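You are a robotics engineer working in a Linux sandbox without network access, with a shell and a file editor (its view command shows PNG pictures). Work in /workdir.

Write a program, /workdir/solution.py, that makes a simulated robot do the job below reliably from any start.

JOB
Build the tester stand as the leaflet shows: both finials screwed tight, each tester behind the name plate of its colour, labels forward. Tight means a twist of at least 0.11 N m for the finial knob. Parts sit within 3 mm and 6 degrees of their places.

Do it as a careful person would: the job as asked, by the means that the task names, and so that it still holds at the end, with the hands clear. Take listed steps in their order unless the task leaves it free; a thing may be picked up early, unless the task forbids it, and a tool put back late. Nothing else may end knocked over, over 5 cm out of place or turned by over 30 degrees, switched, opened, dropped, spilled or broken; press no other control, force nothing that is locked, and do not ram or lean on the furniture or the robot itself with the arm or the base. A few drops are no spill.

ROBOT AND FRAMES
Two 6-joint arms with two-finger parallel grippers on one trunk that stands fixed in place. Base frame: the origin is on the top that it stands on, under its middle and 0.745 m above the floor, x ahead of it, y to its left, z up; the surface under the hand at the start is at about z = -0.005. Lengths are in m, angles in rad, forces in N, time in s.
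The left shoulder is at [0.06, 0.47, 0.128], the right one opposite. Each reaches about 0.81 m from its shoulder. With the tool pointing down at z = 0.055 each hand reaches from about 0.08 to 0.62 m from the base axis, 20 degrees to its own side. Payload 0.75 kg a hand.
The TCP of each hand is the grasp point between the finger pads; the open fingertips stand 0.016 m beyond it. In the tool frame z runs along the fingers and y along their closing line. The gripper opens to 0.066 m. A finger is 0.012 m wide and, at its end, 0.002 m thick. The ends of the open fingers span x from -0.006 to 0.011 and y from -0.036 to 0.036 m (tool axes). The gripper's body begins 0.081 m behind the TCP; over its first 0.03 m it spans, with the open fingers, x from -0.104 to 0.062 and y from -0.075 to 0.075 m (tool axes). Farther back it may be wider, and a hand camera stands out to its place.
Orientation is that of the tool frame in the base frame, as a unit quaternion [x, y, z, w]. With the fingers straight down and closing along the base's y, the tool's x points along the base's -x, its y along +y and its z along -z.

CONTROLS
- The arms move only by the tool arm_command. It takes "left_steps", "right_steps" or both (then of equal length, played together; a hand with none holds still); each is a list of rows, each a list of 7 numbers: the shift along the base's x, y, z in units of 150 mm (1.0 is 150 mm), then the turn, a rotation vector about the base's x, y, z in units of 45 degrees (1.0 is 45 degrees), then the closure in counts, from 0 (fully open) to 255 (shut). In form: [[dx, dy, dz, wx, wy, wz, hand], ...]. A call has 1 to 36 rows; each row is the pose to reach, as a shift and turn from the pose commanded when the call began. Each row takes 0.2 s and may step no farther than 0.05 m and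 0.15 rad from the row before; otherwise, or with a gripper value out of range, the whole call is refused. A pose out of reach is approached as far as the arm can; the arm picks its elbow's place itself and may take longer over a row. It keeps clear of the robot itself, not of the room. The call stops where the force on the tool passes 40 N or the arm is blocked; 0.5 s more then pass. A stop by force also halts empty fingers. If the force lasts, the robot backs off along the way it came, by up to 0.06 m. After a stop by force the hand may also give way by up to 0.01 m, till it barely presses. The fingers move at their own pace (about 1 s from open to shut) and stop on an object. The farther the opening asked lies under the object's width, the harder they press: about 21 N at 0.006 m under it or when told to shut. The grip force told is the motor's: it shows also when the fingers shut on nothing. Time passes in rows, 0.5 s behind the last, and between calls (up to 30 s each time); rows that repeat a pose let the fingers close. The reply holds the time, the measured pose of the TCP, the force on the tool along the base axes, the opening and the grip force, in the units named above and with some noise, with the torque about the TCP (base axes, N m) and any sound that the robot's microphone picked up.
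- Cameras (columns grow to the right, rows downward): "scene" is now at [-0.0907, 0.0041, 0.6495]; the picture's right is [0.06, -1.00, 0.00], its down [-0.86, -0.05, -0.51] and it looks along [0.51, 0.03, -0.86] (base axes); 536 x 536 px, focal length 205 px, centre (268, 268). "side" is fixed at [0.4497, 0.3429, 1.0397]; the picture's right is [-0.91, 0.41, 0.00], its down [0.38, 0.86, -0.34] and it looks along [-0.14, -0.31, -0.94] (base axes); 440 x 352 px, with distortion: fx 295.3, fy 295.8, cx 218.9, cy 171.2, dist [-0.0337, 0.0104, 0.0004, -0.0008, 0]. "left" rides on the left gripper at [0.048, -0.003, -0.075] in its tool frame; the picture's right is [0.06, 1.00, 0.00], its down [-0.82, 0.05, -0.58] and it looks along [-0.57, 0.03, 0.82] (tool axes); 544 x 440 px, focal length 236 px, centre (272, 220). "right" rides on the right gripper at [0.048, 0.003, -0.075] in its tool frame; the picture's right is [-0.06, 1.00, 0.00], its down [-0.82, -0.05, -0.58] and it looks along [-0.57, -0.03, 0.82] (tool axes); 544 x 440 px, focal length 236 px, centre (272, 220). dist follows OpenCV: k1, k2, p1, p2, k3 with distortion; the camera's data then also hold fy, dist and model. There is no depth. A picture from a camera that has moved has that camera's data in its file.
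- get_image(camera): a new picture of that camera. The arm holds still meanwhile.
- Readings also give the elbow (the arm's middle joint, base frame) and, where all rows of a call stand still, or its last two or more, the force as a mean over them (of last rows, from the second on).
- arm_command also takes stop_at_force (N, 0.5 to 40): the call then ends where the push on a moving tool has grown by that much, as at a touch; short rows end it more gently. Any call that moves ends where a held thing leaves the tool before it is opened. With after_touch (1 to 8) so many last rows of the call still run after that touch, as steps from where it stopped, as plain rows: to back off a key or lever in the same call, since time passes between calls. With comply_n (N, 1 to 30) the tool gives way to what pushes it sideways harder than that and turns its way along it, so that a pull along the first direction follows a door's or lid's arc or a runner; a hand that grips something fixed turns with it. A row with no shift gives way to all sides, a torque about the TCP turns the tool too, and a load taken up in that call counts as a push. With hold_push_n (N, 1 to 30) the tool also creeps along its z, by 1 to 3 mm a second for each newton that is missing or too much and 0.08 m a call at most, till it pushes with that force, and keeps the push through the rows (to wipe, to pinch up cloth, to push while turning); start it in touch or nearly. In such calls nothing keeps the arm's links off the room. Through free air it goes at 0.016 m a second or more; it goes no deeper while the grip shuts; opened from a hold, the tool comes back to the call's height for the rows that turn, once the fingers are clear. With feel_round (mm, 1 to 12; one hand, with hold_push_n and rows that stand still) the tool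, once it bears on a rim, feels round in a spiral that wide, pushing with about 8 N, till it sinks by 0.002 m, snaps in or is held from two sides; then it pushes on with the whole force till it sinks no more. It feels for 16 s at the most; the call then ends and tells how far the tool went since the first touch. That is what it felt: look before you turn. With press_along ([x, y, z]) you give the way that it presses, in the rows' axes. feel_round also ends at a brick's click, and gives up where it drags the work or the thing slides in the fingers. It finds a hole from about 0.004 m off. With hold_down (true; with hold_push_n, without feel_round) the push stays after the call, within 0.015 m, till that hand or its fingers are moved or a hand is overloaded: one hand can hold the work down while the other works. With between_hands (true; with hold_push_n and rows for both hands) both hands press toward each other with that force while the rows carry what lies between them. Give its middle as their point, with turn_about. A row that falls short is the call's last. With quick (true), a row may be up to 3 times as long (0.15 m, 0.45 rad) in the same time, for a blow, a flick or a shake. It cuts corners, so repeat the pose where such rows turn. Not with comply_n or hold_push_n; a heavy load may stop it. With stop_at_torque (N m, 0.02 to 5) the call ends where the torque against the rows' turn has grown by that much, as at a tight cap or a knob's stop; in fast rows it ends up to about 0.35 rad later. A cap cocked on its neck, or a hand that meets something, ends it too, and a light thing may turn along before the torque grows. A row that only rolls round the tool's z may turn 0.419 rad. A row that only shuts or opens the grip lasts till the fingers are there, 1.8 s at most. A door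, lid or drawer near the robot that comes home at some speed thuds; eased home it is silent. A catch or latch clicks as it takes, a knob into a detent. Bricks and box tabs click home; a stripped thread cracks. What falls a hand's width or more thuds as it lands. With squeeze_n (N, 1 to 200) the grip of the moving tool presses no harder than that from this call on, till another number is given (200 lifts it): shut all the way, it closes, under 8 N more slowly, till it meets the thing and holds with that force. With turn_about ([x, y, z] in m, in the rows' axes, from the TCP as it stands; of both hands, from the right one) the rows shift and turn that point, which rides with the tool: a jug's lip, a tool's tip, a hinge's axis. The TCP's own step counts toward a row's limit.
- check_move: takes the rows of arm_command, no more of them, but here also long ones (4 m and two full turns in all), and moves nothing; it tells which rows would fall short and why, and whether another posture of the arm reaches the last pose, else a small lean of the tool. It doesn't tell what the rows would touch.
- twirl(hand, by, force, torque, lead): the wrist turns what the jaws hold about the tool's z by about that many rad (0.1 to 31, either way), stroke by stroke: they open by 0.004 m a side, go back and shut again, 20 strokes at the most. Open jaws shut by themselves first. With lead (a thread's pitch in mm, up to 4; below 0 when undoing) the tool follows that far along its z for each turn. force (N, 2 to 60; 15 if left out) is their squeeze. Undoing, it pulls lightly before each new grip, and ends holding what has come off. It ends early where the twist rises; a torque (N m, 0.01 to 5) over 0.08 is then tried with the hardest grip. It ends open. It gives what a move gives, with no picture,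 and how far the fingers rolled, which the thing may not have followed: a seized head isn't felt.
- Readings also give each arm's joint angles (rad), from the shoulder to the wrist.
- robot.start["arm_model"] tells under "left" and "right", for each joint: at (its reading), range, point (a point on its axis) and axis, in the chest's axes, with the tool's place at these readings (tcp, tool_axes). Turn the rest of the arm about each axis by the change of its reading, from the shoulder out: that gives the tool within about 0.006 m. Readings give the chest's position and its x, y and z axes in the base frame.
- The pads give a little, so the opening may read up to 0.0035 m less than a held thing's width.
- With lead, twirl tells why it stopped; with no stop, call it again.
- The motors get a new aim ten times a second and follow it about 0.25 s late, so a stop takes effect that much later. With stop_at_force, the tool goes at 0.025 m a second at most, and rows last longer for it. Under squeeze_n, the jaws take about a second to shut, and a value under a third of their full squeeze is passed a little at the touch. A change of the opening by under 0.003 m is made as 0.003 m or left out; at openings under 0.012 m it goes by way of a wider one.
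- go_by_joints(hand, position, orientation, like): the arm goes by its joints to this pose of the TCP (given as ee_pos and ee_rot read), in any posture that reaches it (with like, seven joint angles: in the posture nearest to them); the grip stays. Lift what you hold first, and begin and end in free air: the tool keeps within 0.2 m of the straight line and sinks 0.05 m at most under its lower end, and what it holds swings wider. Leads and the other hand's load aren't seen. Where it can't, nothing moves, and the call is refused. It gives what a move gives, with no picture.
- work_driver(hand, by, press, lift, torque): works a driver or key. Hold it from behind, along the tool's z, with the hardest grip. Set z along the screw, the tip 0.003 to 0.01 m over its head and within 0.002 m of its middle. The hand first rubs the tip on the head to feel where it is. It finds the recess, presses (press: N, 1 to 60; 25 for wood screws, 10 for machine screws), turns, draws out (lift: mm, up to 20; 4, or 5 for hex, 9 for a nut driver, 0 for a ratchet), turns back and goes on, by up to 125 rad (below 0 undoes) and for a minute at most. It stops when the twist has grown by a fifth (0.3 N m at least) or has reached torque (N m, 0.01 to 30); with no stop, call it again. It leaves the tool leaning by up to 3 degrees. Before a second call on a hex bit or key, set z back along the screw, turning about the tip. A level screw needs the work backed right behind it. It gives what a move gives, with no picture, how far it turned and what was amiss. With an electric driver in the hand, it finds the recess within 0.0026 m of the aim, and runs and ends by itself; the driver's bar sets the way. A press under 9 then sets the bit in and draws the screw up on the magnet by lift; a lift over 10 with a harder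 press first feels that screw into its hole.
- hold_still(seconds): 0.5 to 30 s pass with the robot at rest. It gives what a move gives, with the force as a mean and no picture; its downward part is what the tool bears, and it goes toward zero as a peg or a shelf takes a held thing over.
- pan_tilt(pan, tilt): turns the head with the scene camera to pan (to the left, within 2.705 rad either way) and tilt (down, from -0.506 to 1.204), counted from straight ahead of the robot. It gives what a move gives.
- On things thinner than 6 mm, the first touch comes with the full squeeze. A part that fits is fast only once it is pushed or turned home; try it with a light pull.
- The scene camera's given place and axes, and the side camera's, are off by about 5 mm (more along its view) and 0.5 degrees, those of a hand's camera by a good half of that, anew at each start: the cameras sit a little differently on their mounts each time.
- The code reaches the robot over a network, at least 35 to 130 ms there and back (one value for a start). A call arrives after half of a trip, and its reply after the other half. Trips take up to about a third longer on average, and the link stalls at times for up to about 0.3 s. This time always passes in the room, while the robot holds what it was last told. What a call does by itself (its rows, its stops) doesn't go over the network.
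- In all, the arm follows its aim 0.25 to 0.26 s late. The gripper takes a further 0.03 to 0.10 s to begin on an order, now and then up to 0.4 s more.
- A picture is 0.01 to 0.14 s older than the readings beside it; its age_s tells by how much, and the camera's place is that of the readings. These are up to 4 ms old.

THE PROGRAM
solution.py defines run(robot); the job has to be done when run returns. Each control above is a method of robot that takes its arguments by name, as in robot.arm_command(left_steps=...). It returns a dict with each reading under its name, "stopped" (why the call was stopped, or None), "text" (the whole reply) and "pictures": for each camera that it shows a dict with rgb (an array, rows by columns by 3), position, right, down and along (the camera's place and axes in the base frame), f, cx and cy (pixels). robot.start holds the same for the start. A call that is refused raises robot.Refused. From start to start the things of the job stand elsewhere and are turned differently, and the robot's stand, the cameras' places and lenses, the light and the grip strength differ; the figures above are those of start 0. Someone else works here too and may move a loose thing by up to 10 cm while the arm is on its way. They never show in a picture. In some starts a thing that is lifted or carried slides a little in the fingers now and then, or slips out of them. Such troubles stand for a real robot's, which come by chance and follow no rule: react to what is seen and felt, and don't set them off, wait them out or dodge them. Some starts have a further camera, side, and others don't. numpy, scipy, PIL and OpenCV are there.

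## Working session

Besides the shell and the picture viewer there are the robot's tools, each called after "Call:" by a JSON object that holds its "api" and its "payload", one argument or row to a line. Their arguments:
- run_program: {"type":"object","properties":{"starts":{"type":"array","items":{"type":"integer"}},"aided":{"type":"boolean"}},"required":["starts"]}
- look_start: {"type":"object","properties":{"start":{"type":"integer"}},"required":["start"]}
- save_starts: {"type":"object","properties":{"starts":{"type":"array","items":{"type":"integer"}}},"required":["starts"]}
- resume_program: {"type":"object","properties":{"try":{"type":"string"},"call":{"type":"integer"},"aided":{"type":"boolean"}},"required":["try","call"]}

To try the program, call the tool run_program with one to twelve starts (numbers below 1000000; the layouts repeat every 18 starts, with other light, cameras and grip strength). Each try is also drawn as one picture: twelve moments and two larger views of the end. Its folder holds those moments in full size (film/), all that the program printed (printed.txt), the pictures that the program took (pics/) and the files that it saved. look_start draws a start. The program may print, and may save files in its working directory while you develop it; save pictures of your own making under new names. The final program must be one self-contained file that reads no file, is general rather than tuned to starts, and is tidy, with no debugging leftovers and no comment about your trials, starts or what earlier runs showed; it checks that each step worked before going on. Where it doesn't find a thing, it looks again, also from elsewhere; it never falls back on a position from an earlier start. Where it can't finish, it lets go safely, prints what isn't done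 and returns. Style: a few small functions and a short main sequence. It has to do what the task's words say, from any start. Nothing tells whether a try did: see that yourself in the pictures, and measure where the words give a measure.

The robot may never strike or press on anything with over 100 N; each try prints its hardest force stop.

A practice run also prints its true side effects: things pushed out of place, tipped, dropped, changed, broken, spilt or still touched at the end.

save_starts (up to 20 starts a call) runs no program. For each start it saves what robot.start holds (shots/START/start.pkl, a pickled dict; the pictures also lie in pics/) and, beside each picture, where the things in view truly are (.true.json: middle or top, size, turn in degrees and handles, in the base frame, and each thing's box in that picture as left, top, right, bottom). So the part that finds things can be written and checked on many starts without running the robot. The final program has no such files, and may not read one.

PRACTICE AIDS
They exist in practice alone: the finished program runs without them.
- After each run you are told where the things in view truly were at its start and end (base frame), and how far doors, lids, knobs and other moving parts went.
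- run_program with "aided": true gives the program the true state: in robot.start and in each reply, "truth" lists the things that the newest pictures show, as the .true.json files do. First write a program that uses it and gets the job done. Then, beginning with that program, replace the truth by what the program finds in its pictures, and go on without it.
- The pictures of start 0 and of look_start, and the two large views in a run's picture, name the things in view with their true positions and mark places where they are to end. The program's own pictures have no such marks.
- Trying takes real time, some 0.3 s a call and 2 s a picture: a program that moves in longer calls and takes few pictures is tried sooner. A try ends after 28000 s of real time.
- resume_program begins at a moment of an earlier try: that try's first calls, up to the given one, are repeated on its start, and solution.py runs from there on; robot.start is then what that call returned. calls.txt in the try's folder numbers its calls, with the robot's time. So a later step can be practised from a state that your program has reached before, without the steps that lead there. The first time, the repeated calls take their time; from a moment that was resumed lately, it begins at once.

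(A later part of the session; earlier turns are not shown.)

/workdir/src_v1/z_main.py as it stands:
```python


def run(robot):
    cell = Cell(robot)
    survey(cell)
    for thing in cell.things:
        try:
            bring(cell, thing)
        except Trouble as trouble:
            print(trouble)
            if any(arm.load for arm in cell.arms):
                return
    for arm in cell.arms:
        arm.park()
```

```bash
cd /workdir && cat src/d_kinematics.py src/e_arm.py src/f_cell.py
```

```text
# ---------------------------------------------------------------- kinematics

UPPER_ARM, FOREARM, HAND_LENGTH = (59.6, 0., 300.), 300., 199.7
JOINT_RANGE = np.array([[-3.05, -1.81, 0.04, -3.05, 0.2, -3.05], [3.05, 1.22, 3.1, 3.05, 2.19, 3.05]])
# Usual sizes of an arm's errors: joint zeros, sag, base place, link lengths, camera mount.
ERROR_SIZES = np.r_[0.03, 0.015, 0.02, [0.05] * 3, [2e-5] * 4, [3.] * 3, [1.] * 2, spread(3, 0.3)]


def pointing(azimuth, tilt, roll=0.):
    """A tool that points down, tilted towards an azimuth. Unrolled, its camera looks that way."""
    return turn(z=azimuth) @ turn(y=180 - tilt) @ turn(z=roll)


class Linkage:
    """An arm's geometry: as its motors read it, and with its calibrated errors."""

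    def __init__(self, shoulder):
        self.shoulder = np.array(shoulder, float)
        self.errors = np.zeros(len(ERROR_SIZES))

    def chain(self, q, longer=(0, 0)):
        """Frames of the shoulder, elbow, forearm, wrist and tool."""
        shoulder = shift(*self.shoulder) @ turn(z=q[0] / DEG) @ turn(y=q[1] / DEG)
        elbow = shoulder @ twist([*np.add(UPPER_ARM, [0, 0, longer[0]]), 0, q[2] - np.pi / 2, 0])
        forearm = elbow @ twist([FOREARM + longer[1], 0, 0, q[3], 0, 0])
        wrist = forearm @ turn(y=q[4] / DEG + 90)
        return shoulder, elbow, forearm, wrist, wrist @ twist([0, 0, HAND_LENGTH, 0, 0, q[5]])

    def read_pose(self, q):
        return self.chain(q)[-1]

    def read_joints(self, pose):
        """The joint angles that read as this pose, elbow up; out of reach, the arm is stretched."""
        x, y, z = apply(pose, [0, 0, -HAND_LENGTH]) - self.shoulder
        upper, span = norm(UPPER_ARM), norm([x, y, z])
        crank = np.arctan2(UPPER_ARM[0], UPPER_ARM[2])
        at_shoulder = np.arccos(np.clip((upper ** 2 + span ** 2 - FOREARM ** 2) / (2 * upper * span), -1, 1))
        bend = np.arccos(np.clip((span ** 2 - upper ** 2 - FOREARM ** 2) / (2 * upper * FOREARM), -1, 1))
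        q = [np.arctan2(y, x), np.arctan2(np.hypot(x, y), z) - at_shoulder - crank, bend + crank]
        r = turn(y=90 - (q[1] + q[2]) / DEG) @ turn(z=-q[0] / DEG) @ pose
        return np.r_[q, np.arctan2(r[1, 2], -r[2, 2]), np.arccos(np.clip(r[0, 2], -1, 1)), np.arctan2(r[0, 1], -r[0, 0])]

    def true_pose(self, q):
        zeros, sag, base, longer, _ = np.split(self.errors, [6, 10, 13, 15])
        *joints, tool = self.chain(q)
        arms = [(joint[:2, axis], tool[:2, 3] - joint[:2, 3]) for joint, axis in zip(joints, (1, 1, 0, 1))]
        levers = [axis[1] * out[0] - axis[0] * out[1] for axis, out in arms]
        return shift(*base) @ self.chain(q + zeros + np.r_[0, sag * levers, 0], longer)[-1]

    def joints_for(self, pose, rounds=3):
        """The joint readings at which the tool truly has this pose."""
        wish = pose
        for _ in range(rounds):
            q = self.read_joints(wish) - self.errors[:6]
            wish = moved(wish, difference(pose, self.true_pose(q)))
        return self.read_joints(wish) - self.errors[:6]

    def allows(self, q, margin=0.):
        """Whether the joints are in range, with the elbow well short of straight."""
        return q[2] > 0.5 + 2 * margin and (q > JOINT_RANGE[0] + margin).all() and (q < JOINT_RANGE[1] - margin).all()


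# ---------------------------------------------------------------- an arm

OPEN = 66.
TRAVEL_GAP = 25.
FRICTION_LEAD = np.array([5, 11, 7, 1, 1.5, 4]) * 1e-3  # how far each joint trails its aim, rad
USUAL_SAG = np.array([0, -9, -7, 0, -6, 0]) * 1e-3  # how far the aims lie off to bear the arm's weight
UP = np.array([0., 0., 1.])
CLEAR_SIGHT = np.array([-0.33, 0, 0.94])  # the camera's ray that passes the fingertips, tool axes


def camera_pose(picture):
    axes = Rotation.from_matrix(np.c_[picture["right"], picture["down"], picture["along"]])
    return twist(np.r_[np.multiply(picture["position"], 1000), axes.as_rotvec()])


def hand_solids(tool, width):
    return [(FINGER, tool @ np.diag([1, side, 1, 1]) @ shift(y=width / 2)) for side in (1, -1)] + [(PALM, tool)]


class Arm:
    """Moves an arm by its true poses, making up for the give and friction of its joints."""

    def __init__(self, cell, side, sign):
        self.cell, self.side, self.sign = cell, side, sign
        self.links = Linkage((60, 470 * sign, 128))
        self.home = self.links.read_joints(shift(290, 420 * sign, 300) @ pointing(0, 5))
        self.mount = inv(self.reading) @ camera_pose(cell.readings["pictures"][side])
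        self.aim, self.sag, self.lead = self.q + USUAL_SAG, USUAL_SAG, np.zeros(6)
        self.opening, self.load, self.grip = OPEN, None, None
        self.white = np.full(3, 180, np.float32)

    @property
    def reading(self):
        place, quaternion = (self.cell.readings[self.side + name] for name in ("_ee_pos", "_ee_rot"))
        return twist(np.r_[np.multiply(place, 1000), Rotation.from_quat(quaternion).as_rotvec()])

    @property
    def q(self):
        return self.links.read_joints(self.reading)

    @property
    def pose(self):
        return self.links.true_pose(self.q)

    @property
    def width(self):
        return 1000 * self.cell.readings[self.side + "_gripper_width"]

    @property
    def other(self):
        return self.cell.arms[self.sign > 0]

    def camera(self, q):
        return self.links.true_pose(q) @ self.mount @ twist(self.links.errors[-6:])

    def bearing(self, point):
        x, y, _ = point - self.links.shoulder
        return np.arctan2(y, x) / DEG

    def solids(self, q, width=None):
        """The fingers, the palm, the links and what the hand holds."""
        tool = self.links.true_pose(q)
        held = [(self.load.shape, tool @ self.grip)] if self.load else []
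        upper, _, lower, *_ = self.links.chain(q + self.links.errors[:6])
        return hand_solids(tool, width or self.width) + [(LOWER_LINK, lower), (UPPER_LINK, upper)] + held

    def between(self, a, b, step):
        """Joint angles from a to b, at most `step` apart for the tool."""
        move = difference(self.links.read_pose(b), self.links.read_pose(a))
        count = int(np.ceil(max(norm(move[:3]) / step, norm(move[3:]) / 0.14, abs(b - a).max() / 0.2)))
        stops = np.linspace(a, b, count + 1)
        return [b] if count < 2 else [q for pair in zip(stops, stops[1:]) for q in self.between(*pair, step)]

    def follow(self, path, step=40, rest=2):
        """Goes through a list of joint angles, then stands still for `rest` rows."""
        aims, last = [self.aim], self.q
        for q in path:
            moving = abs(q - last) > 2e-3
            self.lead, last = np.where(moving, FRICTION_LEAD * np.sign(q - last), self.lead), np.where(moving, q, last)
            aims += self.between(aims[-1], q + self.lead + self.sag, step)
        self.command(aims[1:] + aims[-1:] * rest)

    def command(self, aims, **options):
        """Sends joint angles as rows. Tells whether a rising torque ended them; any other stop is a trouble."""
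        for chunk in np.array_split(aims, 1 + (len(aims) - 1) // 36):
            start = self.links.read_pose(self.aim)
            moves = [difference(self.links.read_pose(q), start) / np.repeat([150, 45 * DEG], 3) for q in chunk]
            rows = [move.tolist() + [round(255 * (1 - self.opening / OPEN))] for move in moves]
            reply = self.cell.call("arm_command", **{self.side + "_steps": rows}, **options)
            self.aim, stop = chunk[-1], reply["stopped"] or "out of reach" * ("out of reach" in reply["text"])
            if stop:
                self.aim, self.lead = self.q, np.zeros(6)
                if "torque" in stop:
                    return True
                raise Trouble(f"the {self.side} arm did not get there ({stop})")
        return False

    def set_fingers(self, opening):
        self.opening = opening
        self.command([self.aim] * 6)

    def roll(self, to, **options):
        """Turns the last joint alone."""
        angles = np.linspace(self.aim[5], to, 2 + int(abs(to - self.aim[5]) / 0.14))[1:]
        return self.command([np.r_[self.aim[:5], angle] for angle in angles], **options)

    def trim(self):
        """Measures the sag; the arm has to be in free air."""
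        self.sag = self.aim - self.lead - self.q

    def slide(self, pose, step=15, rest=2):
        """Moves the tool in a straight line."""
        start = self.pose
        move = difference(pose, start)
        shares = np.linspace(0, 1, 2 + int(norm(move[:3]) / step))[1:]
        self.follow([self.links.joints_for(moved(start, move * share)) for share in shares], rest=rest)

    def approach(self, pose, point=(0, 0, 0), way=UP, within=0.6):
        """Comes down along `way` in ever shorter steps, till a point of the tool is where the pose puts it.

        The large joints stick when they reverse, so small misses are made up by leaning the tool.
        """
        pivot, wrist = pose @ shift(*point), [0, 0, -HAND_LENGTH]
        for wanted in (30, 17, 9, 4, 1.5, 0.5, 0, 0, 0):
            self.trim()
            miss = difference(self.pose @ shift(*point), pivot)
            left = miss[2] / way[2]
            if left < 1.3 and norm(miss[:2]) < within and abs(miss[5]) < 0.7 * within * DEG:
                return
            if wanted < 2 or left > wanted + 3:
                x, y, _ = apply(self.pose, wrist) - apply(pose, wrist) - way * max(left, 0)
                lean = np.array([0, 0, 0, -y, x, 0]) / (apply(pose, wrist)[2] - pivot[2, 3])
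                leaning = moved(pivot, lean * (norm(lean) < 0.8 * DEG)) @ inv(shift(*point))
                self.slide(shift(*way * np.clip(left, 0, wanted) + UP * np.clip(left, -1.5, 0)) @ leaning, step=5)

    def route(self, goal):
        """A way to these joint angles that keeps clear of everything, grown from both of its ends."""
        start, others = self.q, self.cell.obstacles(self)
        ends = [(q, self.cell.gap(self.solids(q), others, TRAVEL_GAP) - 2) for q in (start, goal)]

        def is_clear(a, b):
            for q in RNG.permutation(self.between(a, b, 20)):
                needed = min(TRAVEL_GAP - attempt / 30, *[gap + 60 * norm((q - end)[:3]) for end, gap in ends])
                if self.cell.gap(self.solids(q), others, needed) < needed:
                    return False
            return True

        outward, inward = trees = [[start]], [[goal]]
        pairs = [(outward[0], inward[0])]
        for attempt in range(450):
            for one, other in pairs:
                if is_clear(one[-1], other[-1]):
                    return one[1:] + other[::-1]
            tree, far, wild = trees[attempt % 2], trees[1 - attempt % 2], attempt >= 10
            path, pairs = tree[RNG.integers(len(tree)) if wild else -1], []
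            q = path[-1] + (far[0][0] - path[-1]) * RNG.random(6) * (wild and RNG.random() < 0.3)
            hop = 45 * UP + wild * RNG.normal(size=3) * 50
            q = self.links.read_joints(shift(*hop) @ self.links.read_pose(q))
            if self.links.allows(q, 0.11) and is_clear(path[-1], q):
                tree.append(path + [q])
                nearest = min(far, key=lambda other: norm((other[-1] - q) * [3, 3, 3, 1, 1, 0.3]))
                pairs = [(outward[-1], inward[-1]), (nearest, tree[-1]) if attempt % 2 else (tree[-1], nearest)]
        raise Trouble(f"no free way for the {self.side} arm")

    def travel(self, goal):
        stops = [self.q] + self.route(goal)
        path = stops[:1] + [q for pair in zip(stops, stops[1:]) for q in self.between(*pair, 35)]
        self.follow(path[1:-1] + [goal + (path[-2] - goal) * share for share in (0.4, 0.1, 0)], step=48)
        self.trim()

    def park(self):
        if abs(self.q - self.home).max() > 0.1:
            self.travel(self.home)

    def photograph(self):
        picture = self.cell.robot.get_image(camera=self.side)["pictures"][self.side]
        q = self.links.read_joints(camera_pose(picture) @ inv(self.mount))
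        fingers = hand_solids(self.links.true_pose(q), self.width)[:2]
        view = View(picture, self.camera(q), fingers + self.other.solids(self.other.q)[:5])
        view.arm, view.q = self, q
        return view

    def look_at(self, points, distance, swing=0., tilt=0., roll=0., avoid=()):
        """A picture of some points, from a free stand near the one given that shows most of them."""
        others, points = self.cell.obstacles(self), np.atleast_2d(points)
        target, self.opening = points.mean(0), OPEN
        for attempt in range(800):
            far, side, lean, spin = [distance, swing, tilt, roll] + RNG.normal(size=4) * [4, 4, 2, 4] * attempt ** 0.5
            tool = pointing(self.bearing(target) + side, lean, spin)
            q = self.links.joints_for(shift(*target - apply(tool, self.mount[:3, 3] + far * CLEAR_SIGHT)) @ tool, 0)
            if self.links.allows(q, 0.1):
                eye, body = self.camera(q)[:3, 3], self.solids(q, OPEN)
                sights = points + 35 * unit(eye - points)
                hidden = np.any([shape.hides(apply(inv(pose), eye), apply(inv(pose), sights), 3)
                                 for shape, pose in others if shape is not UNEXPLORED], axis=0)
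                if (hidden.mean() <= attempt / 400 and self.cell.gap(body, others, TRAVEL_GAP) >= TRAVEL_GAP
                        and clearance(body, avoid, 45) >= 45):
                    self.travel(q)
                    return self.photograph()
        raise Trouble(f"the {self.side} camera cannot get a view")


# ---------------------------------------------------------------- the workplace

HUES = {"amber": 38, "pink": 335, "green": 112, "blue": 208, "purple": 260}
BRASS, WALNUT, BLACK = 43, 20, None
POCKET_DEPTH, SOCKET_DEPTH, GROOVE_DEPTH, SLOT_DEPTH, WELL_DEPTH, STUD_LENGTH = 7, 26, 73, 10, 14, 8
# A pose for a thing, so deep in its holder.
Spot = namedtuple("Spot", "pose depth holder")


class Thing:
    """A part: where it is, and its seat, which lies `depth` deep under a point of its base."""

    def __init__(self, name, shape, hue=None, base=None, at=(0, 0, 0), depth=0):
        self.name, self.shape, self.hue = name, shape, hue
        self.base, self.at, self.depth = base, at, depth
        self.pose, self.sunk, self.holder, self.is_tight = None, 0, None, False
        self.last_known, self.failed_grips = (340, -250, 0), []

    @property
    def spot(self):
        return Spot(self.pose, self.sunk, self.holder)

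    @property
    def seat(self):
        return Spot(self.base.pose @ shift(*self.at) @ shift(z=-self.depth), self.depth, self.base)

    @property
    def is_done(self):
        if self.holder is not self.base or not self.sunk:
            return False
        off = inv(self.seat.pose) @ self.pose
        return norm(off[:2, 3]) < 8 and {TESTER: abs(heading(off)) < 3.5, FINIAL: self.is_tight}.get(self.shape, True)


class Cell:
    """The robot and what it knows of the things before it."""

    def __init__(self, robot):
        self.robot, self.readings = robot, robot.start
        self.arms = [Arm(self, "left", 1), Arm(self, "right", -1)]
        plinth = self.plinth = Thing("plinth", PLINTH)
        riser = self.riser = Thing("riser", RISER, WALNUT, plinth, (0, 25, 32), POCKET_DEPTH)
        self.posts = [Thing(f"{side} post", POST, BRASS, plinth, (x, 70, 32), SOCKET_DEPTH)
                      for side, x in (("left", -112), ("right", 112))]
        self.header = Thing("header card", HEADER, BLACK, plinth, (0, 70, 221 - SOCKET_DEPTH), GROOVE_DEPTH)
        self.finials = [Thing(f"finial of the {post.name}", FINIAL, BRASS, post, (0, 0, 197), STUD_LENGTH)
                        for post in self.posts]
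        back, front = {"blue": -64, "purple": 64}, {"amber": -75, "pink": 0, "green": 75}
        self.plates = [Thing(f"{colour} plate", PLATE, HUES[colour], base, (x, y, z), SLOT_DEPTH)
                       for row, base, y, z in ((back, riser, -19.5, 36), (front, plinth, -72, 32))
                       for colour, x in reversed(row.items())]
        self.testers = [Thing(f"{colour} tester", TESTER, HUES[colour], base, (x, y, z), WELL_DEPTH)
                        for row, base, y, z in ((back, riser, 8, 36), (front, plinth, -37, 32))
                        for colour, x in row.items()]
        self.cup = Thing("blotter cup", CUP, BLACK, riser, (0, 8, 36), WELL_DEPTH)
        self.things = [plinth, riser, *self.posts, self.header, *self.finials, *self.plates,
                       self.testers[0], self.cup, *self.testers[1:]]
        self.body = [(POLE, shift())] + [(ARM_BASE, shift(*arm.links.shoulder[:2])) for arm in self.arms]
        self.scenery, self.table = list(self.body), 0.

    def call(self, control, **arguments):
        try:
            self.readings = getattr(self.robot, control)(**arguments)
        except self.robot.Refused as refusal:
            raise Trouble(f"the robot refused a move ({refusal})")
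        return self.readings

    def solids(self, *but):
        held = [arm.load for arm in self.arms]
        return self.scenery + [(t.shape, t.pose) for t in self.things if t.pose is not None and t not in (*but, *held)]

    def loads(self):
        return [(arm.load.shape, arm.pose @ arm.grip) for arm in self.arms if arm.load not in (None, self.plinth)]

    def obstacles(self, arm):
        return self.solids() + arm.other.solids(arm.other.q)

    def gap(self, solids, others, enough):
        lowest = min((shape.points @ pose[2, :3]).min() + pose[2, 3] for shape, pose in solids)
        return clearance(solids, others, min(enough, lowest - self.table))

    def move(self, thing, pose):
        """Notes a thing's new pose; what it holds goes with it."""
        for other in self.things:
            if other.holder is thing:
                self.move(other, pose @ inv(thing.pose) @ other.pose)
        thing.pose = pose

    def lose(self, thing, pose):
        """Notes that a thing, last known at this pose, has to be looked for."""
        for other in self.things:
            if other.holder is thing:
                self.lose(other, other.pose)
        thing.pose, thing.sunk, thing.holder, thing.last_known = None, 0, None, (*pose[:2, 3], 20)

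    def overview(self, pan=0.):
        self.call("pan_tilt", pan=pan, tilt=1.0)
        picture = self.robot.get_image(camera="scene")["pictures"]["scene"]
        return View(picture, camera_pose(picture), [solid for arm in self.arms for solid in arm.solids(arm.q)])
```

```bash
cd /workdir && cat src/g_finding.py src/h_survey.py
```

```text
# ---------------------------------------------------------------- finding things

TRAY_SLOTS = {POST: ("right", [(-75, 100), (75, 100)]), HEADER: ("left", [(0, 106)]),
              PLATE: ("left", [(-72, -41), (0, -41), (72, -41), (-40, -106), (40, -106)])}
LEAST_SCORE, SURE_SCORE = 0.33, 0.45


def best_fit(shape, guesses, views, slack, screens=()):
    return max((Fit(shape, guess, views, slack, screens) for guess in guesses), key=lambda fit: fit.quality)


def find_large(shape, view, around, reach, angles, height_slack=0.):
    """The best fit of an upright shape within reach of a point."""
    poses, shifts = [shift(*around) @ turn(z=angle) for angle in angles], grid(reach, 6)
    scores = sweep(shape, poses, shifts, [view], 0.7, 200)
    guesses = [shift(*shifts[scores[i].argmax()]) @ poses[i] for i in np.argsort(-scores.max(1))[:6]]
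    return best_fit(shape, guesses, [view], spread([4, 4, height_slack], [0, 0, 2]))


def surface_height(cell, points, *but):
    """Height of the table, mat, plinth or riser under each point."""
    height = np.full(len(points), cell.table)
    for shape, pose in cell.solids(*but):
        if shape in (PLINTH, RISER, *MATS.values()):
            over = shape.distance(apply(inv(pose), points) * [1, 1, 0] + shape.middle) < 0
            height[over] = np.maximum(height[over], pose[2, 3] + 2 * shape.middle[2])
    return height


def resting(shape, attitude):
    """The pose in which a shape rests on the origin in this attitude."""
    x, y, _ = apply(attitude, shape.middle)
    return shift(-x, -y, -apply(attitude, shape.points)[:, 2].min()) @ attitude


def attitudes(shape, step):
    """The ways in which a shape can stand, and those in which it can lie."""
    headings = [turn(z=angle) for angle in range(0, 360, step)]
    standing = {TESTER: [turn()], CUP: [turn()], FINIAL: [turn(), turn(x=180)], RISER: headings, POST: headings}
    rolls = (90,) if shape in ROUND else (0, 90) if shape is POST else (0,)
    return standing.get(shape, []), [level @ turn(x=-90) @ turn(z=roll) for level, roll in product(headings, rolls)]


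def looseness(shape, pose, is_sunk):
    """The slack of a thing in a slot, or of one that slides and swivels but hardly tilts."""
    if is_sunk:
        return spread([2.5, 2.5, 4], 0) if shape is FINIAL else spread([1.5, 1.5, 0.5], [1, 1, 0.7])
    up = abs(pose[2, :3])
    return spread(2.5 - 1.5 * up, (1 + 3 * up) * [1, 1, shape not in ROUND])


def likely_poses(cell, thing, poses, views):
    """The four shifts of these poses over the table that the views bear out best."""
    step, blur = (3, 0.7) if thing.shape.radius < 30 else (4, 1.5)
    found = []
    for tile in grid((288, 528), 96) + (320, -20, 0):
        shifts = tile + grid(48, step)
        shifts[:, 2] = surface_height(cell, shifts, thing)
        scores = sweep(thing.shape, poses, shifts, views, blur, 40, cell.solids(thing), [thing.hue])
        found.append(np.c_[scores.max(0), scores.argmax(0), shifts])
    found = np.vstack(found)
    for _ in range(4):
        best = found[found[:, 0].argmax()]
        yield shift(*best[2:]) @ poses[int(best[1])]
        found = found[norm(found[:, 2:4] - best[2:4], axis=1) > 20]


def showing(cell, thing, pose, views):
    """The nearest views that would show the thing at this pose."""
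    core = apply(pose, thing.shape.core)
    views = [view for view in views if view.sees(core, cell.solids(thing)).mean() > 0.4]
    far = {view: norm(view.pose[:3, 3] - core[0]) for view in views}
    views.sort(key=far.get)
    return views[:2] + [view for view in views[2:6] if far[view] < 1.35 * far[views[1]]]


def hole_evidence(pose, views):
    """How far the views bear out that a finial's dark hole lies where this pose has it."""
    darkness = []
    for view in views:
        if unit(apply(inv(pose), view.pose[:3, 3]))[2] < -0.45:
            hole, face = sample(view.tone, view.project(apply(pose, [circle(0, 0, 0, r) for r in (1.3, 7)]))).mean(2)
            darkness.append(np.clip(np.percentile(face, 10) - np.median(hole) - 0.1, -0.15, 0.2))
    return np.mean(darkness or [0 if is_upright(pose) else -0.12])


def confirm(cell, thing, guesses, views, is_sunk=False, least=LEAST_SCORE):
    """Takes the guess for the thing's pose at which outline and colour fit best. Gives its score, or 0."""
    best, shape = 0, thing.shape
    for guess in guesses:
        near, pivot = showing(cell, thing, guess, views), guess if is_sunk else guess @ shift(*shape.middle)
        fit = Fit(shape, guess, near, looseness(shape, guess, is_sunk), cell.solids(thing), pivot)
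        colour = sum(view.likeness(apply(fit.pose, [shape.core]), thing.hue)[0] for view in near) / (len(near) + 0.1)
        score = (fit.quality + (hole_evidence(fit.pose, near) if shape is FINIAL else 0)) * min(1, colour / 0.35)
        log("   ", thing.name, "colour %.2f q %.2f score %.2f" % (colour, fit.quality, score), len(near), fit.pose[:3, 3], fit.pose[2, 2].round(2))  # LOG
        if score > max(best, least):
            best, thing.pose = score, fit.pose
    return best


def find_loose(cell, thing, views):
    """Looks all over the table for a thing that stands or lies loose."""
    shape, score = thing.shape, LEAST_SCORE
    for group in attitudes(shape, 10):
        if group and score < SURE_SCORE:
            guesses = list(likely_poses(cell, thing, [resting(shape, one) for one in group], views))
            guesses += [guess @ turn(z=180) for guess in guesses if shape is RISER]
            score = confirm(cell, thing, guesses, views, least=score) or score
    if shape is FINIAL and thing.pose is not None:
        x, y, _ = apply(thing.pose, shape.middle)
        ways_up = product(set(surface_height(cell, circle(x, y, 0, 12), thing)), sum(attitudes(shape, 20), []))
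        confirm(cell, thing, [shift(x, y, z) @ resting(shape, one) for z, one in ways_up], views)


def find(cell, thing, views):
    """Looks for a thing in the slots of its tray, in its seat and loose."""
    side, slots = TRAY_SLOTS.get(thing.shape, ("left", []))
    spots = [Spot(dict(cell.scenery)[MATS[side]] @ shift(x, y, 14 - SLOT_DEPTH), SLOT_DEPTH, None) for x, y in slots]
    spots += [thing.seat] if thing.base.pose is not None else []
    taken = [pose[:3, 3] for shape, pose in cell.solids() if shape is thing.shape]
    spots = [spot for spot in spots if all(norm(spot.pose[:3, 3] - place) > 15 for place in taken)]
    if confirm(cell, thing, [spot.pose for spot in spots], views, is_sunk=True):
        _, thing.sunk, thing.holder = min(spots, key=lambda spot: norm(spot.pose - thing.pose))
    else:
        find_loose(cell, thing, views)
    if thing.shape is TESTER and thing.pose is not None and is_upright(thing.pose):
        thing.pose = thing.pose @ read_label(cell, thing, thing.pose, views, trust=0)


def read_label(cell, tester, pose, views, trust=0.4):
    """The turn about its axis from a tester's front, at this pose, to where the views show its label.

    The label shows against the glass in those colours that the glass holds back.
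    """
    angles = np.arange(-180, 180, 1.)
    outward = np.c_[np.sin(angles * DEG), -np.cos(angles * DEG), 0 * angles]
    points = apply(pose, 15 * outward[:, None] + np.outer([20, 57, *range(27, 52, 3)], UP))
    covered = np.cos((angles[:, None] - angles) * DEG) > np.cos(LABEL_SPAN * DEG)
    tint = cv2.cvtColor(np.float32([[[tester.hue, 1, 1]]]), cv2.COLOR_HSV2RGB).ravel()
    score = trust * np.exp(-(angles / 15) ** 2)
    for view in views:
        eye = apply(inv(pose), view.pose[:3, 3]) - 40 * UP
        facing = (outward * unit(eye * [1, 1, 0] - 15 * outward)).sum(1)
        seen = view.sees(points.reshape(-1, 3), cell.solids(tester)).reshape(len(angles), -1)
        pale = sample(view.tone, view.project(points)) @ ((1 - tint) / sum(1 - tint) - 0.7 * tint / sum(tint))
        edge = np.tanh(5 * np.median(((np.roll(pale, -2, 0) - np.roll(pale, 2, 0)) * seen)[:, 2:], 1))
        face = (np.tanh(5 * (np.median(pale[:, 2:], 1)[:, None] - pale[:, :2])) - 0.25) * seen[:, :2]
        weight = np.maximum(facing - 0.5, 0) * norm(eye[:2]) * 1e4 / norm(eye) ** 3
        score += covered @ (weight * face.mean(1) * (seen.mean(1) > 0.7))
        score += 45 * (np.roll(weight * edge, LABEL_SPAN) - np.roll(weight * edge, -LABEL_SPAN))
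    log("label", angles[score.argmax()], score.max().round(1))  # LOG
    return turn(z=angles[score.argmax()])


def track(cell, thing, views, slack):
    """Corrects a thing's pose from views that show enough of it."""
    fit = Fit(thing.shape, thing.pose, views, slack, cell.solids(thing) + cell.loads())
    if fit.quality > 0.45 and fit.count > 40:
        cell.move(thing, fit.pose)
        return True
    return False


def align(cell, view):
    """Corrects a view's camera so that it shows the plinth where that is known to be."""
    fit = Fit(PLINTH, cell.plinth.pose, [view], spread(2, 0.3), cell.solids(cell.plinth) + cell.loads(), view.pose)
    if fit.quality > 0.45 and fit.count > 40:
        view.correct(cell.plinth.pose @ inv(fit.pose) @ view.pose)
        return True
    return False


# ---------------------------------------------------------------- the first look round

# Camera stands: distance, swing, tilt and roll, after the point looked at where there is one.
CALIBRATION_STANDS = [(340, 0, 10, 0), (340, 50, 15, 0), (350, -50, 20, 30), (360, 0, 25, -80), (330, 0, 10, 110), (380, 20, 35, 10)]
SURVEY_STANDS = {
    "left": [((300, 260, 0), 350, 30, 0), ((300, 260, 0), 350, -30, 0), ((450, 200, 0), 370, 20, 10),
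             ((300, 360, 0), 300, 25, 15)],
    "right": [((200, -230, 0), 350, 20, -20), ((420, -230, 0), 360, -20, 0), ((480, -380, 0), 370, 0, 5),
              ((330, -330, 0), 350, 60, -5), ((300, -450, 0), 370, -80, 10), ((330, -300, 0), 400, -70, 22)]}
FACING_ROBOT = range(-120, -59, 2)


def find_plinth(cell):
    """Finds the plinth roughly in the head's picture, which it returns."""
    for pan in (0., 0.3, -0.3):
        view = cell.overview(pan)
        fit = find_large(PLINTH, view, (300, 0, -5), (170, 200), range(0, 360, 5), height_slack=6)
        if fit.quality > 0.5:
            cell.move(cell.plinth, fit.pose)
            return view
    raise Trouble("the plinth is not to be seen")


def sight_plinth(cell, view, slack):
    fit = Fit(PLINTH, cell.plinth.pose, [view], slack, frame=view.pose)
    if fit.quality < 0.55 or fit.count < 120:
        return []
    doubt = inv(fit.information + 1e-6 * np.eye(6)) + np.diag(spread(0.3, 0.06) ** 2)
    return [(view, inv(fit.pose) @ view.pose, np.linalg.cholesky(inv(doubt)).T)]


def calibrate(cell, sightings):
    """Solves for the arms' errors and the plinth's pose from (view, camera on plinth, weights)."""
    start = cell.plinth.pose

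    def misfit(unknown):
        for arm, share in zip(cell.arms, unknown[4:].reshape(2, -1)):
            arm.links.errors = share * ERROR_SIZES
        cell.plinth.pose = start @ shift(*unknown[:3] * 30) @ turn(z=unknown[3] * 3)
        return np.concatenate([unknown] + [weights @ untwist(inv(view.arm.camera(view.q)) @ cell.plinth.pose @ seen)
                                           for view, seen, weights in sightings])

    known = np.concatenate([np.zeros(4)] + [arm.links.errors / ERROR_SIZES for arm in cell.arms])
    return misfit(least_squares(misfit, known, method="lm", max_nfev=200).x)[len(known):].reshape(-1, 6)


def look_round(cell):
    """Calibrates both arms on the plinth and returns their views of the whole table."""
    sightings, views = [], []
    for arm in cell.arms:
        for stand in CALIBRATION_STANDS * 2:
            if sum(view.arm is arm for view, *_ in sightings) < len(CALIBRATION_STANDS):
                views.append(arm.look_at(apply(cell.plinth.pose, PLINTH.middle * 2), *stand))
                sightings += sight_plinth(cell, views[-1], spread(8, 3.5))
                calibrate(cell, sightings)
        for target, *stand in SURVEY_STANDS[arm.side]:
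            views.append(arm.look_at(target, *stand))
            sightings += sight_plinth(cell, views[-1], spread(3, 0.7))
        arm.park()
        tops = [sample(view.rgb, view.project(apply(view.pose @ inv(seen), [grid((120, 80), 10) + [0, 0, 32]])))[0]
                for view, seen, _ in sightings if view.arm is arm]
        if len(tops) < 5:
            raise Trouble(f"the {arm.side} camera does not make out the plinth")
        arm.white = np.percentile(np.vstack(tops[:5]), 60, axis=0).astype(np.float32)
    log("calibration", calibrate(cell, sightings).std(1).round(1))  # LOG
    calibrate(cell, sightings)
    for view in views:
        view.correct(view.arm.camera(view.q))
    return views


def survey(cell):
    """Finds the furniture and the parts; a part that is not found keeps no pose."""
    cell.scenery = cell.body + [(UNEXPLORED, shift())]
    for arm in cell.arms:
        arm.follow([arm.q + [0, -0.2, 0.15, 0, -0.05, 0]], step=20)
    for arm in cell.arms:
        arm.park()
    overview = find_plinth(cell)
    first_guess = cell.plinth.pose
    table = find_large(TABLE, overview, (310, 0, first_guess[2, 3]), (120, 160), range(-105, -74)).pose
    cell.scenery.append((WALLS, table))
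    views = look_round(cell)
    correction = cell.plinth.pose @ inv(first_guess)
    overview.correct(correction @ overview.pose)
    cell.scenery, cell.table = cell.body + [(WALLS, correction @ table)], cell.plinth.pose[2, 3]
    for shape, x, y in ((LEAFLET, 530, 0), (MATS["left"], 330, 270), (MATS["right"], 330, -290)):
        rough = find_large(shape, overview, (x, y, cell.table), 150, FACING_ROBOT)
        cell.scenery.append((shape, Fit(shape, rough.pose, views, spread([5, 5, 0], [0, 0, 1]), cell.solids()).pose))
    find_missing(cell, views)
    log('SURVEY', cell)  # LOG


def find_missing(cell, views):
    for thing in sorted(cell.things, key=lambda thing: -thing.shape.radius):
        if thing.pose is None:
            find(cell, thing, views)


def take_stock(cell):
    """Looks at the whole table afresh, and finds what is lost or no longer where it was."""
    views = []
    for arm in cell.arms:
        arm.other.park()
        stands = [(apply(cell.plinth.pose, (0, 0, 60)), 340, swing, 20) for swing in (-45, 0, 45)] + SURVEY_STANDS[arm.side]
        stands += [(thing.last_known, 290, swing, 10) for thing, swing in product(cell.things, (-50, 50))
                   if thing.pose is None and thing.last_known[1] * arm.sign > -80][:4]
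        views += [arm.look_at(target + RNG.normal(size=3) * 15, *stand) for target, *stand in stands]
        arm.park()
    if not track(cell, cell.plinth, views, spread([3, 3, 1], [0, 0, 1])):
        find_plinth(cell)
        if not track(cell, cell.plinth, views, spread(8, [0, 0, 2])):
            raise Trouble("the plinth is not to be seen")
    for thing in cell.things[1:]:
        if thing.pose is not None and showing(cell, thing, thing.pose, views):
            if not confirm(cell, thing, [thing.pose], views, thing.sunk):
                cell.lose(thing, thing.pose)
    log("STOCK lost", [t.name for t in cell.things if t.pose is None])  # LOG
    find_missing(cell, views)
    log("STOCK missing", [t.name for t in cell.things if t.pose is None])  # LOG
```

```bash
cd /workdir && cat src/i_planning.py src/z_main.py dev.py
```

```text
# ---------------------------------------------------------------- choosing a grip

SYMMETRY = {FINIAL: 1, CUP: 1, POST: 180}  # degrees
Move = namedtuple("Move", "risk arm grip spot")


class Grip:
    """The tool's pose on a part. Grips of one kind are the same but for the part's symmetry."""

    def __init__(self, shape, point, azimuth, tilt, width, cost, beyond=0):
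        self.pose = shift(*point) @ pointing(azimuth, tilt) @ shift(z=-beyond)
        self.tilt, self.width, self.cost = tilt, width, cost
        self.kind = (point, tilt, width, azimuth % SYMMETRY.get(shape, 360))


def grips(shape, points, azimuths, tilts, width, cost=0., beyond=0):
    """Grips at the given points; the first point and the first tilt are the best."""
    found = [Grip(shape, point, azimuth, tilt, width, cost + 2 * points.index(point) + abs(tilt - tilts[0]) / 8, beyond)
             for point, azimuth, tilt in product(points, azimuths, tilts)]
    return [grip for grip in found if PALM.distance(apply(inv(grip.pose), shape.points)).min() > 8]


ACROSS, ALONG, ALL_ROUND = (0, 180), (90, 270), range(0, 360, 15)
FACING_LABEL_EDGE = [90 + side * angle for side in (1, -1) for angle in (30, 45, 60, 75, 90)]
GRIPS = {
    PLINTH: grips(PLINTH, [(0, -12.5, 28)], ACROSS, [-10], 18, beyond=14),
    RISER: grips(RISER, [(0, 0, 27), (0, 0, 37)], ACROSS, [0, 20, -20, 35], 56)
    + grips(RISER, [(0, -17.8, 40)], ACROSS, [0, 15, -20], 20.4, cost=8),
    POST: grips(POST, [(0, 0, 150), (0, 0, 172)], ACROSS, [15, 0, 30, 40, 50, 65, -20, -35, -50], 22)
    + grips(POST, [(0, 0, 150), (0, 0, 172)], ALONG, [15, 0, 30, 50, 65, -30], 18, cost=2),
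    HEADER: grips(HEADER, [(0, 0, 62), (-35, 0, 62), (-70, 0, 62), (35, 0, 62)], ACROSS, [0, 15, 30, -15, -30], 3),
    PLATE: grips(PLATE, [(0, 0, 22)], ALONG, [15, 0, 30, -15, -30], 40, beyond=8)
    + grips(PLATE, [(0, 0, 22)], ACROSS, [0, 20, 35, -20], 3, cost=8, beyond=8),
    FINIAL: grips(FINIAL, [(0, 0, 10), (0, 0, 13)], ALL_ROUND[::2], [0, 25, -25, 50, -40], 24, beyond=9)
    + grips(FINIAL, [(0, 0, 8)], ALL_ROUND[::2], [180, 140, 230, 160, 205], 24, beyond=9)
    + grips(FINIAL, [(0, 0, 8)], ACROSS, [90], 24, beyond=9),
    TESTER: grips(TESTER, [(0, 0, 46)], FACING_LABEL_EDGE, [25, 10, 40, 0, 55, 70], 30, beyond=5)
    + grips(TESTER, [(0, 0, 73)], FACING_LABEL_EDGE, [15, 5, 30], 18, cost=3, beyond=11),
    CUP: grips(CUP, [(0, 0, 42)], ALL_ROUND, [25, 10, 40, 55, 70, -5, -20, -35, -50], 30, beyond=5)
    + grips(CUP, [(0, 0, 30)], ACROSS, [90, 115, 135], 30, beyond=5) + grips(CUP, [(0, 0, 30)], ACROSS, [-90, -115], 30, beyond=5)}
LIFT, RELAY_RISK = 28, 0.15


def way_out(tool):
    return unit(UP - tool[:3, 2])


def backed_off(tool, by=55):
    return shift(*by * way_out(tool)) @ tool


def risk(cell, arm, thing, grip, spot):
    """How cramped it is for the arm to take the thing from a spot or leave it there; infinite if it can't."""
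    tool = spot.pose @ grip.pose
    if tool[2, 2] > -0.3 or abs(tool[2, 1]) > 0.2:
        return np.inf
    stands = [arm.links.joints_for(at, 0) for at in (shift(z=8) @ tool, backed_off(tool), shift(z=spot.depth + LIFT) @ tool)]
    if not all(arm.links.allows(q, margin) for q, margin in zip(stands, (0.1, 0.05, 0.05))):
        return np.inf
    others, width, room = cell.solids(thing), min(grip.width + 14, OPEN), 16
    if cell.gap(hand_solids(tool, width), others, 1) < 1:
        return np.inf
    for q, opening in zip(stands, (width, OPEN, grip.width)):
        room = cell.gap(arm.solids(q, opening), others, room)
    at_ease = sum(arm.links.allows(q, margin) for q in stands for margin in (0.13, 0.2))
    crowded = 20 - clearance(hand_solids(tool, width), cell.body, 20)
    failures = sum(side is arm and norm(difference(tool, failed)[3:]) < 0.4 for side, failed in thing.failed_grips)
    return np.exp((grip.cost + 2 * crowded + 8 * failures - room - at_ease) / 6) if room > 4 else np.inf


def ways(cell, thing, spot, wanted=None):
    """The best move at a spot for each (arm, kind of grip), or for those wanted."""
    best, screwing = {}, spot.holder in cell.posts
    for arm, grip in product(cell.arms, GRIPS[thing.shape]):
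        if (wanted is None or (arm, grip.kind) in wanted) and not (screwing and grip.tilt):
            value = risk(cell, arm, thing, grip, spot)
            if value < best.get((arm, grip.kind), [np.inf])[0]:
                best[arm, grip.kind] = Move(value, arm, grip, spot)
    return best


def free_places(cell, thing):
    """The roomiest places on the table that suit the right hand, both hands, and the left hand."""
    places = grid((220, 440), 10) + (260, 0, cell.table)
    room = np.min([shape.distance(apply(inv(pose), places + 8 * UP)) for shape, pose in cell.solids(thing)], axis=0)
    left, right = (abs(norm((places - arm.links.shoulder)[:, :2], axis=1) - 310) for arm in cell.arms)
    for strain in [right] * 3 + [np.maximum(left, right)] * 2 + [left]:
        best = places[np.argmax(np.minimum(room, 70) + 3 * np.minimum(room, 30) - strain / 4)]
        room[norm(places - best, axis=1) < 60] = -99
        yield best


def resting_spots(cell, thing):
    """Free spots at which a thing can be put down, to be taken anew or by the other hand."""
    on_table = [(place, None) for place in free_places(cell, thing)]
    on_plinth = [(apply(cell.plinth.pose, (x, -30, 32)), cell.plinth) for x in (-110, -37.5, 37.5, 110)]
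    upright = [turn(z=angle) for angle in range(0, SYMMETRY.get(thing.shape, 360), 60)]
    choices = list(product(on_table + on_plinth * (thing.shape in (*ROUND, POST)), upright))
    if not is_upright(thing.pose):
        choices += product(on_table, attitudes(thing.shape, 45)[1])
    spots = [Spot(shift(*at) @ resting(thing.shape, pose), 0, holder) for (at, holder), pose in choices]
    if thing.shape is TESTER and is_upright(thing.pose):
        spots += [Spot(thing.pose @ pose, thing.sunk, thing.holder) for pose in upright[1:]]
    if thing.shape in (PLATE, HEADER):
        spots = [other.seat for other in cell.plates if other.shape is thing.shape]
    for spot in spots:
        floor = apply(spot.pose, thing.shape.points)[:, 2].min() + spot.depth + 3
        higher = [(shape, pose) for shape, pose in cell.solids(thing) if apply(pose, shape.points)[:, 2].max() > floor]
        if clearance([(thing.shape, spot.pose)], higher, 10) >= 10:
            yield spot


def plan(cell, thing, goal):
    """The next move towards the goal: straight there or, where that is cramped, by way of resting spots."""
    def best(moves):
        return min([(move.risk + onward[key].risk, i) for i, (key, move) in enumerate(moves.items()) if key in onward],
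                   default=(np.inf, 0))

    taking, onward = ways(cell, thing, thing.spot), ways(cell, thing, goal)
    log("plan", thing.name, len(taking), len(onward), round(best(taking)[0], 2))  # LOG
    if best(taking)[0] > 3 * RELAY_RISK and taking and thing.shape is not PLINTH:
        for moves in [ways(cell, thing, spot) for spot in resting_spots(cell, thing)] * 2:
            rest = best(moves)[0] + RELAY_RISK
            for key, move in moves.items():
                if move.risk + rest < onward.get(key, [np.inf])[0]:
                    onward[key] = move._replace(risk=move.risk + rest)
    value, index = best(taking)
    if value == np.inf:
        raise Trouble(f"no hand can bring the {thing.name} to its place")
    key, (_, arm, grip, _) = list(taking.items())[index]
    spot = onward[key].spot
    log("move", arm.side, key[1], round(taking[key].risk, 2), round(value, 2), spot.pose[:3, 3], spot.pose[2, 2].round(1))  # LOG
    return Move(value, arm, grip, spot._replace(pose=spot.pose @ onward[key].grip.pose @ inv(grip.pose)))


def waiting_spot(cell, finial):
    """Where a finial has to stand for a hand to take it once the posts are up; None if it can stay."""
    def later_risk(spot):
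        return min([move.risk + screwing[key].risk for key, move in ways(cell, finial, spot, screwing).items()] + [99])

    risk_now = min([move.risk for move in ways(cell, finial, finial.spot).values()] + [99])
    now = {part: part.pose for part in (cell.riser, *cell.posts, cell.header)}
    for part in now:
        part.pose = part.seat.pose
    screwing = ways(cell, finial, finial.seat)
    best = min((spot for spot in resting_spots(cell, finial) if is_upright(spot.pose)), key=later_risk)
    gain = later_risk(finial.spot) - later_risk(best)
    for part in now:
        part.pose = now[part]
    return best if gain > risk_now + 3 * RELAY_RISK else None


def plinth_slide(cell):
    """The free slide and turn of the plinth that best brings its posts within reach; None if none is worth it."""
    def strain(by):
        tops = apply(moved(start, by), [post.at for post in cell.posts])[:, :2]
        reach = cdist(tops, [arm.links.shoulder[:2] for arm in cell.arms])
        too_near = max(0, 165 - cdist(tops, [(-40, 0)]).min())
        off_middle = abs(start[:2, 3] + by[:2] - (225, 0)).sum()
        too_far = max(425, *reach.min(1), reach[:, 0].min()) - 425
        return too_far * (1 + too_far / 30) + 4 * too_near + 0.5 * off_middle + 0.3 * abs(by[5]) / DEG

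    def room(by):
        plinth = [(PLINTH, moved(start, by))]
        return min(clearance(plinth, others, 8), clearance(plinth, [solid for solid in others if solid[0] in ROUND], 24) / 3)

    start, others, stay = cell.plinth.pose, cell.solids(cell.plinth), np.zeros(6)
    slides = [np.r_[by, 0, 0, angle * DEG] for by, angle in product(grid((96, 80), 4) * [2, 1, 1], range(-90, 91, 6))]
    least, worth = min(room(stay) - 1, 7), 0.8 * strain(stay) - 12
    for value, by in sorted(zip(map(strain, slides), slides), key=lambda entry: entry[0]):
        if value < worth and room(by) >= 8 and all(room(by * share) >= least for share in np.linspace(0.9, 0.1, 9)):
            log("plinth slide", by / spread(1, 1), round(value), round(worth))  # LOG
            return by
    return None


# ---------------------------------------------------------------- the job

def persist(cell, step, thing):
    """Does a step; after a trouble it looks at everything afresh and tries again."""
    for attempt in range(5):
        try:
            clear_hands(cell)
            if attempt:
                take_stock(cell)
            return step(cell, thing)
        except Trouble as trouble:
            print(f"Trouble: {trouble}.")
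    raise Trouble(f"the {thing.name} could not be put in its place")


def build(cell):
    survey(cell)
    if any(thing.pose is None for thing in cell.things):
        take_stock(cell)
    persist(cell, draw_near, cell.plinth)
    for finial in cell.finials:
        with suppress(Trouble):
            persist(cell, bring, finial)
    for _ in range(3):
        for thing in cell.things[1:]:
            persist(cell, bring, thing)
        take_stock(cell)
        if all(thing.is_done for thing in cell.things[1:]):
            return
    raise Trouble("some parts do not stay in their places")


def run(robot):
    cell = Cell(robot)
    try:
        build(cell)
        print("The stand is built.")
    except Trouble as trouble:
        with suppress(Trouble):
            clear_hands(cell)
            for arm in cell.arms:
                arm.park()
        print(f"Giving up: {trouble}. Not done: {', '.join(t.name for t in cell.things[1:] if not t.is_done)}.")


# ================= practice-only logging
import pickle as _pk, time as _tm, traceback as _tb, sys as _sys
np.set_printoptions(precision=2, suppress=True, linewidth=170)
_L = dict(calls=[], views=[], fits=[], notes=[]); _T0 = _tm.process_time(); _W0 = _tm.time()
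_logf = open('log.txt', 'w')
def _tp(t): return shift(*np.array(t['centre']) * 1000) @ turn(z=t['yaw'])
def log(*a):
    if a[0] == 'SURVEY':
        c = a[1]; _L['survey'] = ([(t.name, _name(t.shape), t.pose, t.sunk) for t in c.things], _sol(c.scenery), len(_L['calls']))
        a = ('SURVEY missing', [t.name for t in c.things if t.pose is None], 'finials', [(t.pose[:3, 3].round(), t.pose[2, 2].round()) for t in c.finials if t.pose is not None])
    if a[0] == 'STATE':
        c = a[1]; _L.setdefault('states', []).append((len(_L['calls']), a[2].name, [(t.pose, t.sunk, c.things.index(t.holder) if t.holder else None, t.is_tight) for t in c.things])); return
    if a[0] in ('SEEN', 'HELD'):
        if a[1].shape in (FINIAL, PLINTH): return
        c = _L['cell']; T = _L['calls'][-1]['r'].get('truth')
        if not T: return
        _L['tp'] = ([t for t in T if t['name'] == 'display plinth'] + [_L.get('tp') or [t for t in _L['st'] if t['name'] == 'display plinth'][0]])[0]
        mine = inv(c.plinth.pose @ shift(z=16)) @ a[2] @ shift(*a[1].shape.middle)
        t = min(T, key=lambda t: norm((inv(_tp(_L['tp'])) @ _tp(t) - mine)[:3, 3])); true = inv(_tp(_L['tp'])) @ _tp(t)
        a = (a[0], a[1].name, '|', t['name'], true[:3, 3].round(1), 'tilt', t['tilt'], 'err', (mine - true)[:3, 3].round(1), 'yaw err %.1f' % heading(inv(true) @ mine))
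    print(f"[{len(_L['calls'])}]", *a, file=_logf, flush=True)
def _name(sh):
    for k, v in globals().items():
        if v is sh: return k
    for k, v in MATS.items():
        if v is sh: return f"MATS['{k}']"
def _sol(l): return [(_name(s), p) for s, p in l if _name(s)]
class _Robot:
    def __init__(s, r): s._r = r; s.start = r.start; s.Refused = r.Refused
    def __getattr__(s, n):
        def f(**k):
            r = getattr(s._r, n)(**k)
            who = [fr.name for fr in _tb.extract_stack()[:-1] if fr.name not in ('call', 'run', '<module>', 'f', 'g')][-5:]
            _L['calls'].append(dict(name=n, args=k, who=who, r={a: b for a, b in r.items() if a != 'pictures'},
                aims=[(a.aim, a.lead) for a in _L['cell'].arms] if 'cell' in _L else None))
            extra = [l for l in r['text'].split('\n') if l and not l.startswith(('time', 'left_', 'right_', 'chest', 'head', 'stops so far', 'stopped')) and 'joints allow' not in l]
            if n != 'get_image' and (extra or r.get('stopped')): log('REPLY', n, r.get('stopped'), extra)
            return r
        return f
_vi = View.__init__
def _v(s, picture, pose, screens=()):
    _vi(s, picture, pose, screens); s.n = len(_L['calls'])
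    _L['views'].append(dict(n=s.n, pic={k: v for k, v in picture.items() if k != 'rgb'}, pose=pose, screens=_sol(screens)))
View.__init__ = _v
_fi = Fit.__init__
def _f(s, shape, guess, views, slack, screens=(), frame=None):
    _fi(s, shape, guess, views, slack, screens, frame)
    who = _sys._getframe(1).f_code.co_name
    _L['fits'].append(dict(n=len(_L['calls']), who=who, shape=_name(shape), guess=guess, views=[(v.n, v.pose) for v in views], slack=slack, screens=_sol(screens), frame=frame, pose=s.pose, quality=s.quality, count=s.count))
    if not who.startswith('<'): log('fit', len(_L['fits']) - 1, who, _name(shape), 'q %.2f n %d' % (s.quality, s.count), 'moved', difference(s.pose, guess) / spread(1, 1))
Fit.__init__ = _f
_ci = Cell.__init__
def _c(s, robot): _ci(s, robot); _L['cell'] = s
Cell.__init__ = _c
_ti = Trouble.__init__
def _t(s, *a): _ti(s, *a); log('TROUBLE', *a, [fr.name for fr in _tb.extract_stack()[:-1]][-5:])
Trouble.__init__ = _t
_persist = persist
def persist(cell, step, thing):
    try: _persist(cell, step, thing)
    except Trouble:
        if thing.shape not in (*ROUND, PLATE) or _L.get('gave up', 0) > 1: raise
        _L['gave up'] = _L.get('gave up', 0) + 1; clear_hands(cell)
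    if thing is cell.things[-1] and _L.get('gave up'): raise Trouble('dev: skipped parts')
_print = print; _said = set()
def print(*a, **k):
    if k: return _print(*a, **k)
    if a[0][:60] not in _said: _said.add(a[0][:60]); _print(a[0][:150], *a[1:])
_run = run
def run(robot):
    _L['st'] = robot.start.get('truth')
    try: _run(_Robot(robot))
    except Exception as e: log(_tb.format_exc()); print('CRASH', repr(e))
    finally:
        c = _L.pop('cell'); _L['errors'] = [a.links.errors for a in c.arms]; _L['mounts'] = [a.mount for a in c.arms]; _L['whites'] = [a.white for a in c.arms]
        _L['things'] = [(t.name, _name(t.shape), t.pose) for t in c.things]; _L['scenery'] = _sol(c.scenery)
        _L['start'] = {a: b for a, b in robot.start.items() if a != 'pictures'}
        _L['start']['pictures'] = {n: {k: v for k, v in p.items() if k != 'rgb'} for n, p in robot.start['pictures'].items()}
        log('END cpu %.0f wall %.0f sim %.0f pics %d' % (_tm.process_time() - _T0, _tm.time() - _W0, c.readings['time'], len(_L['views'])))
        _pk.dump(_L, open('log.pkl', 'wb'))
```

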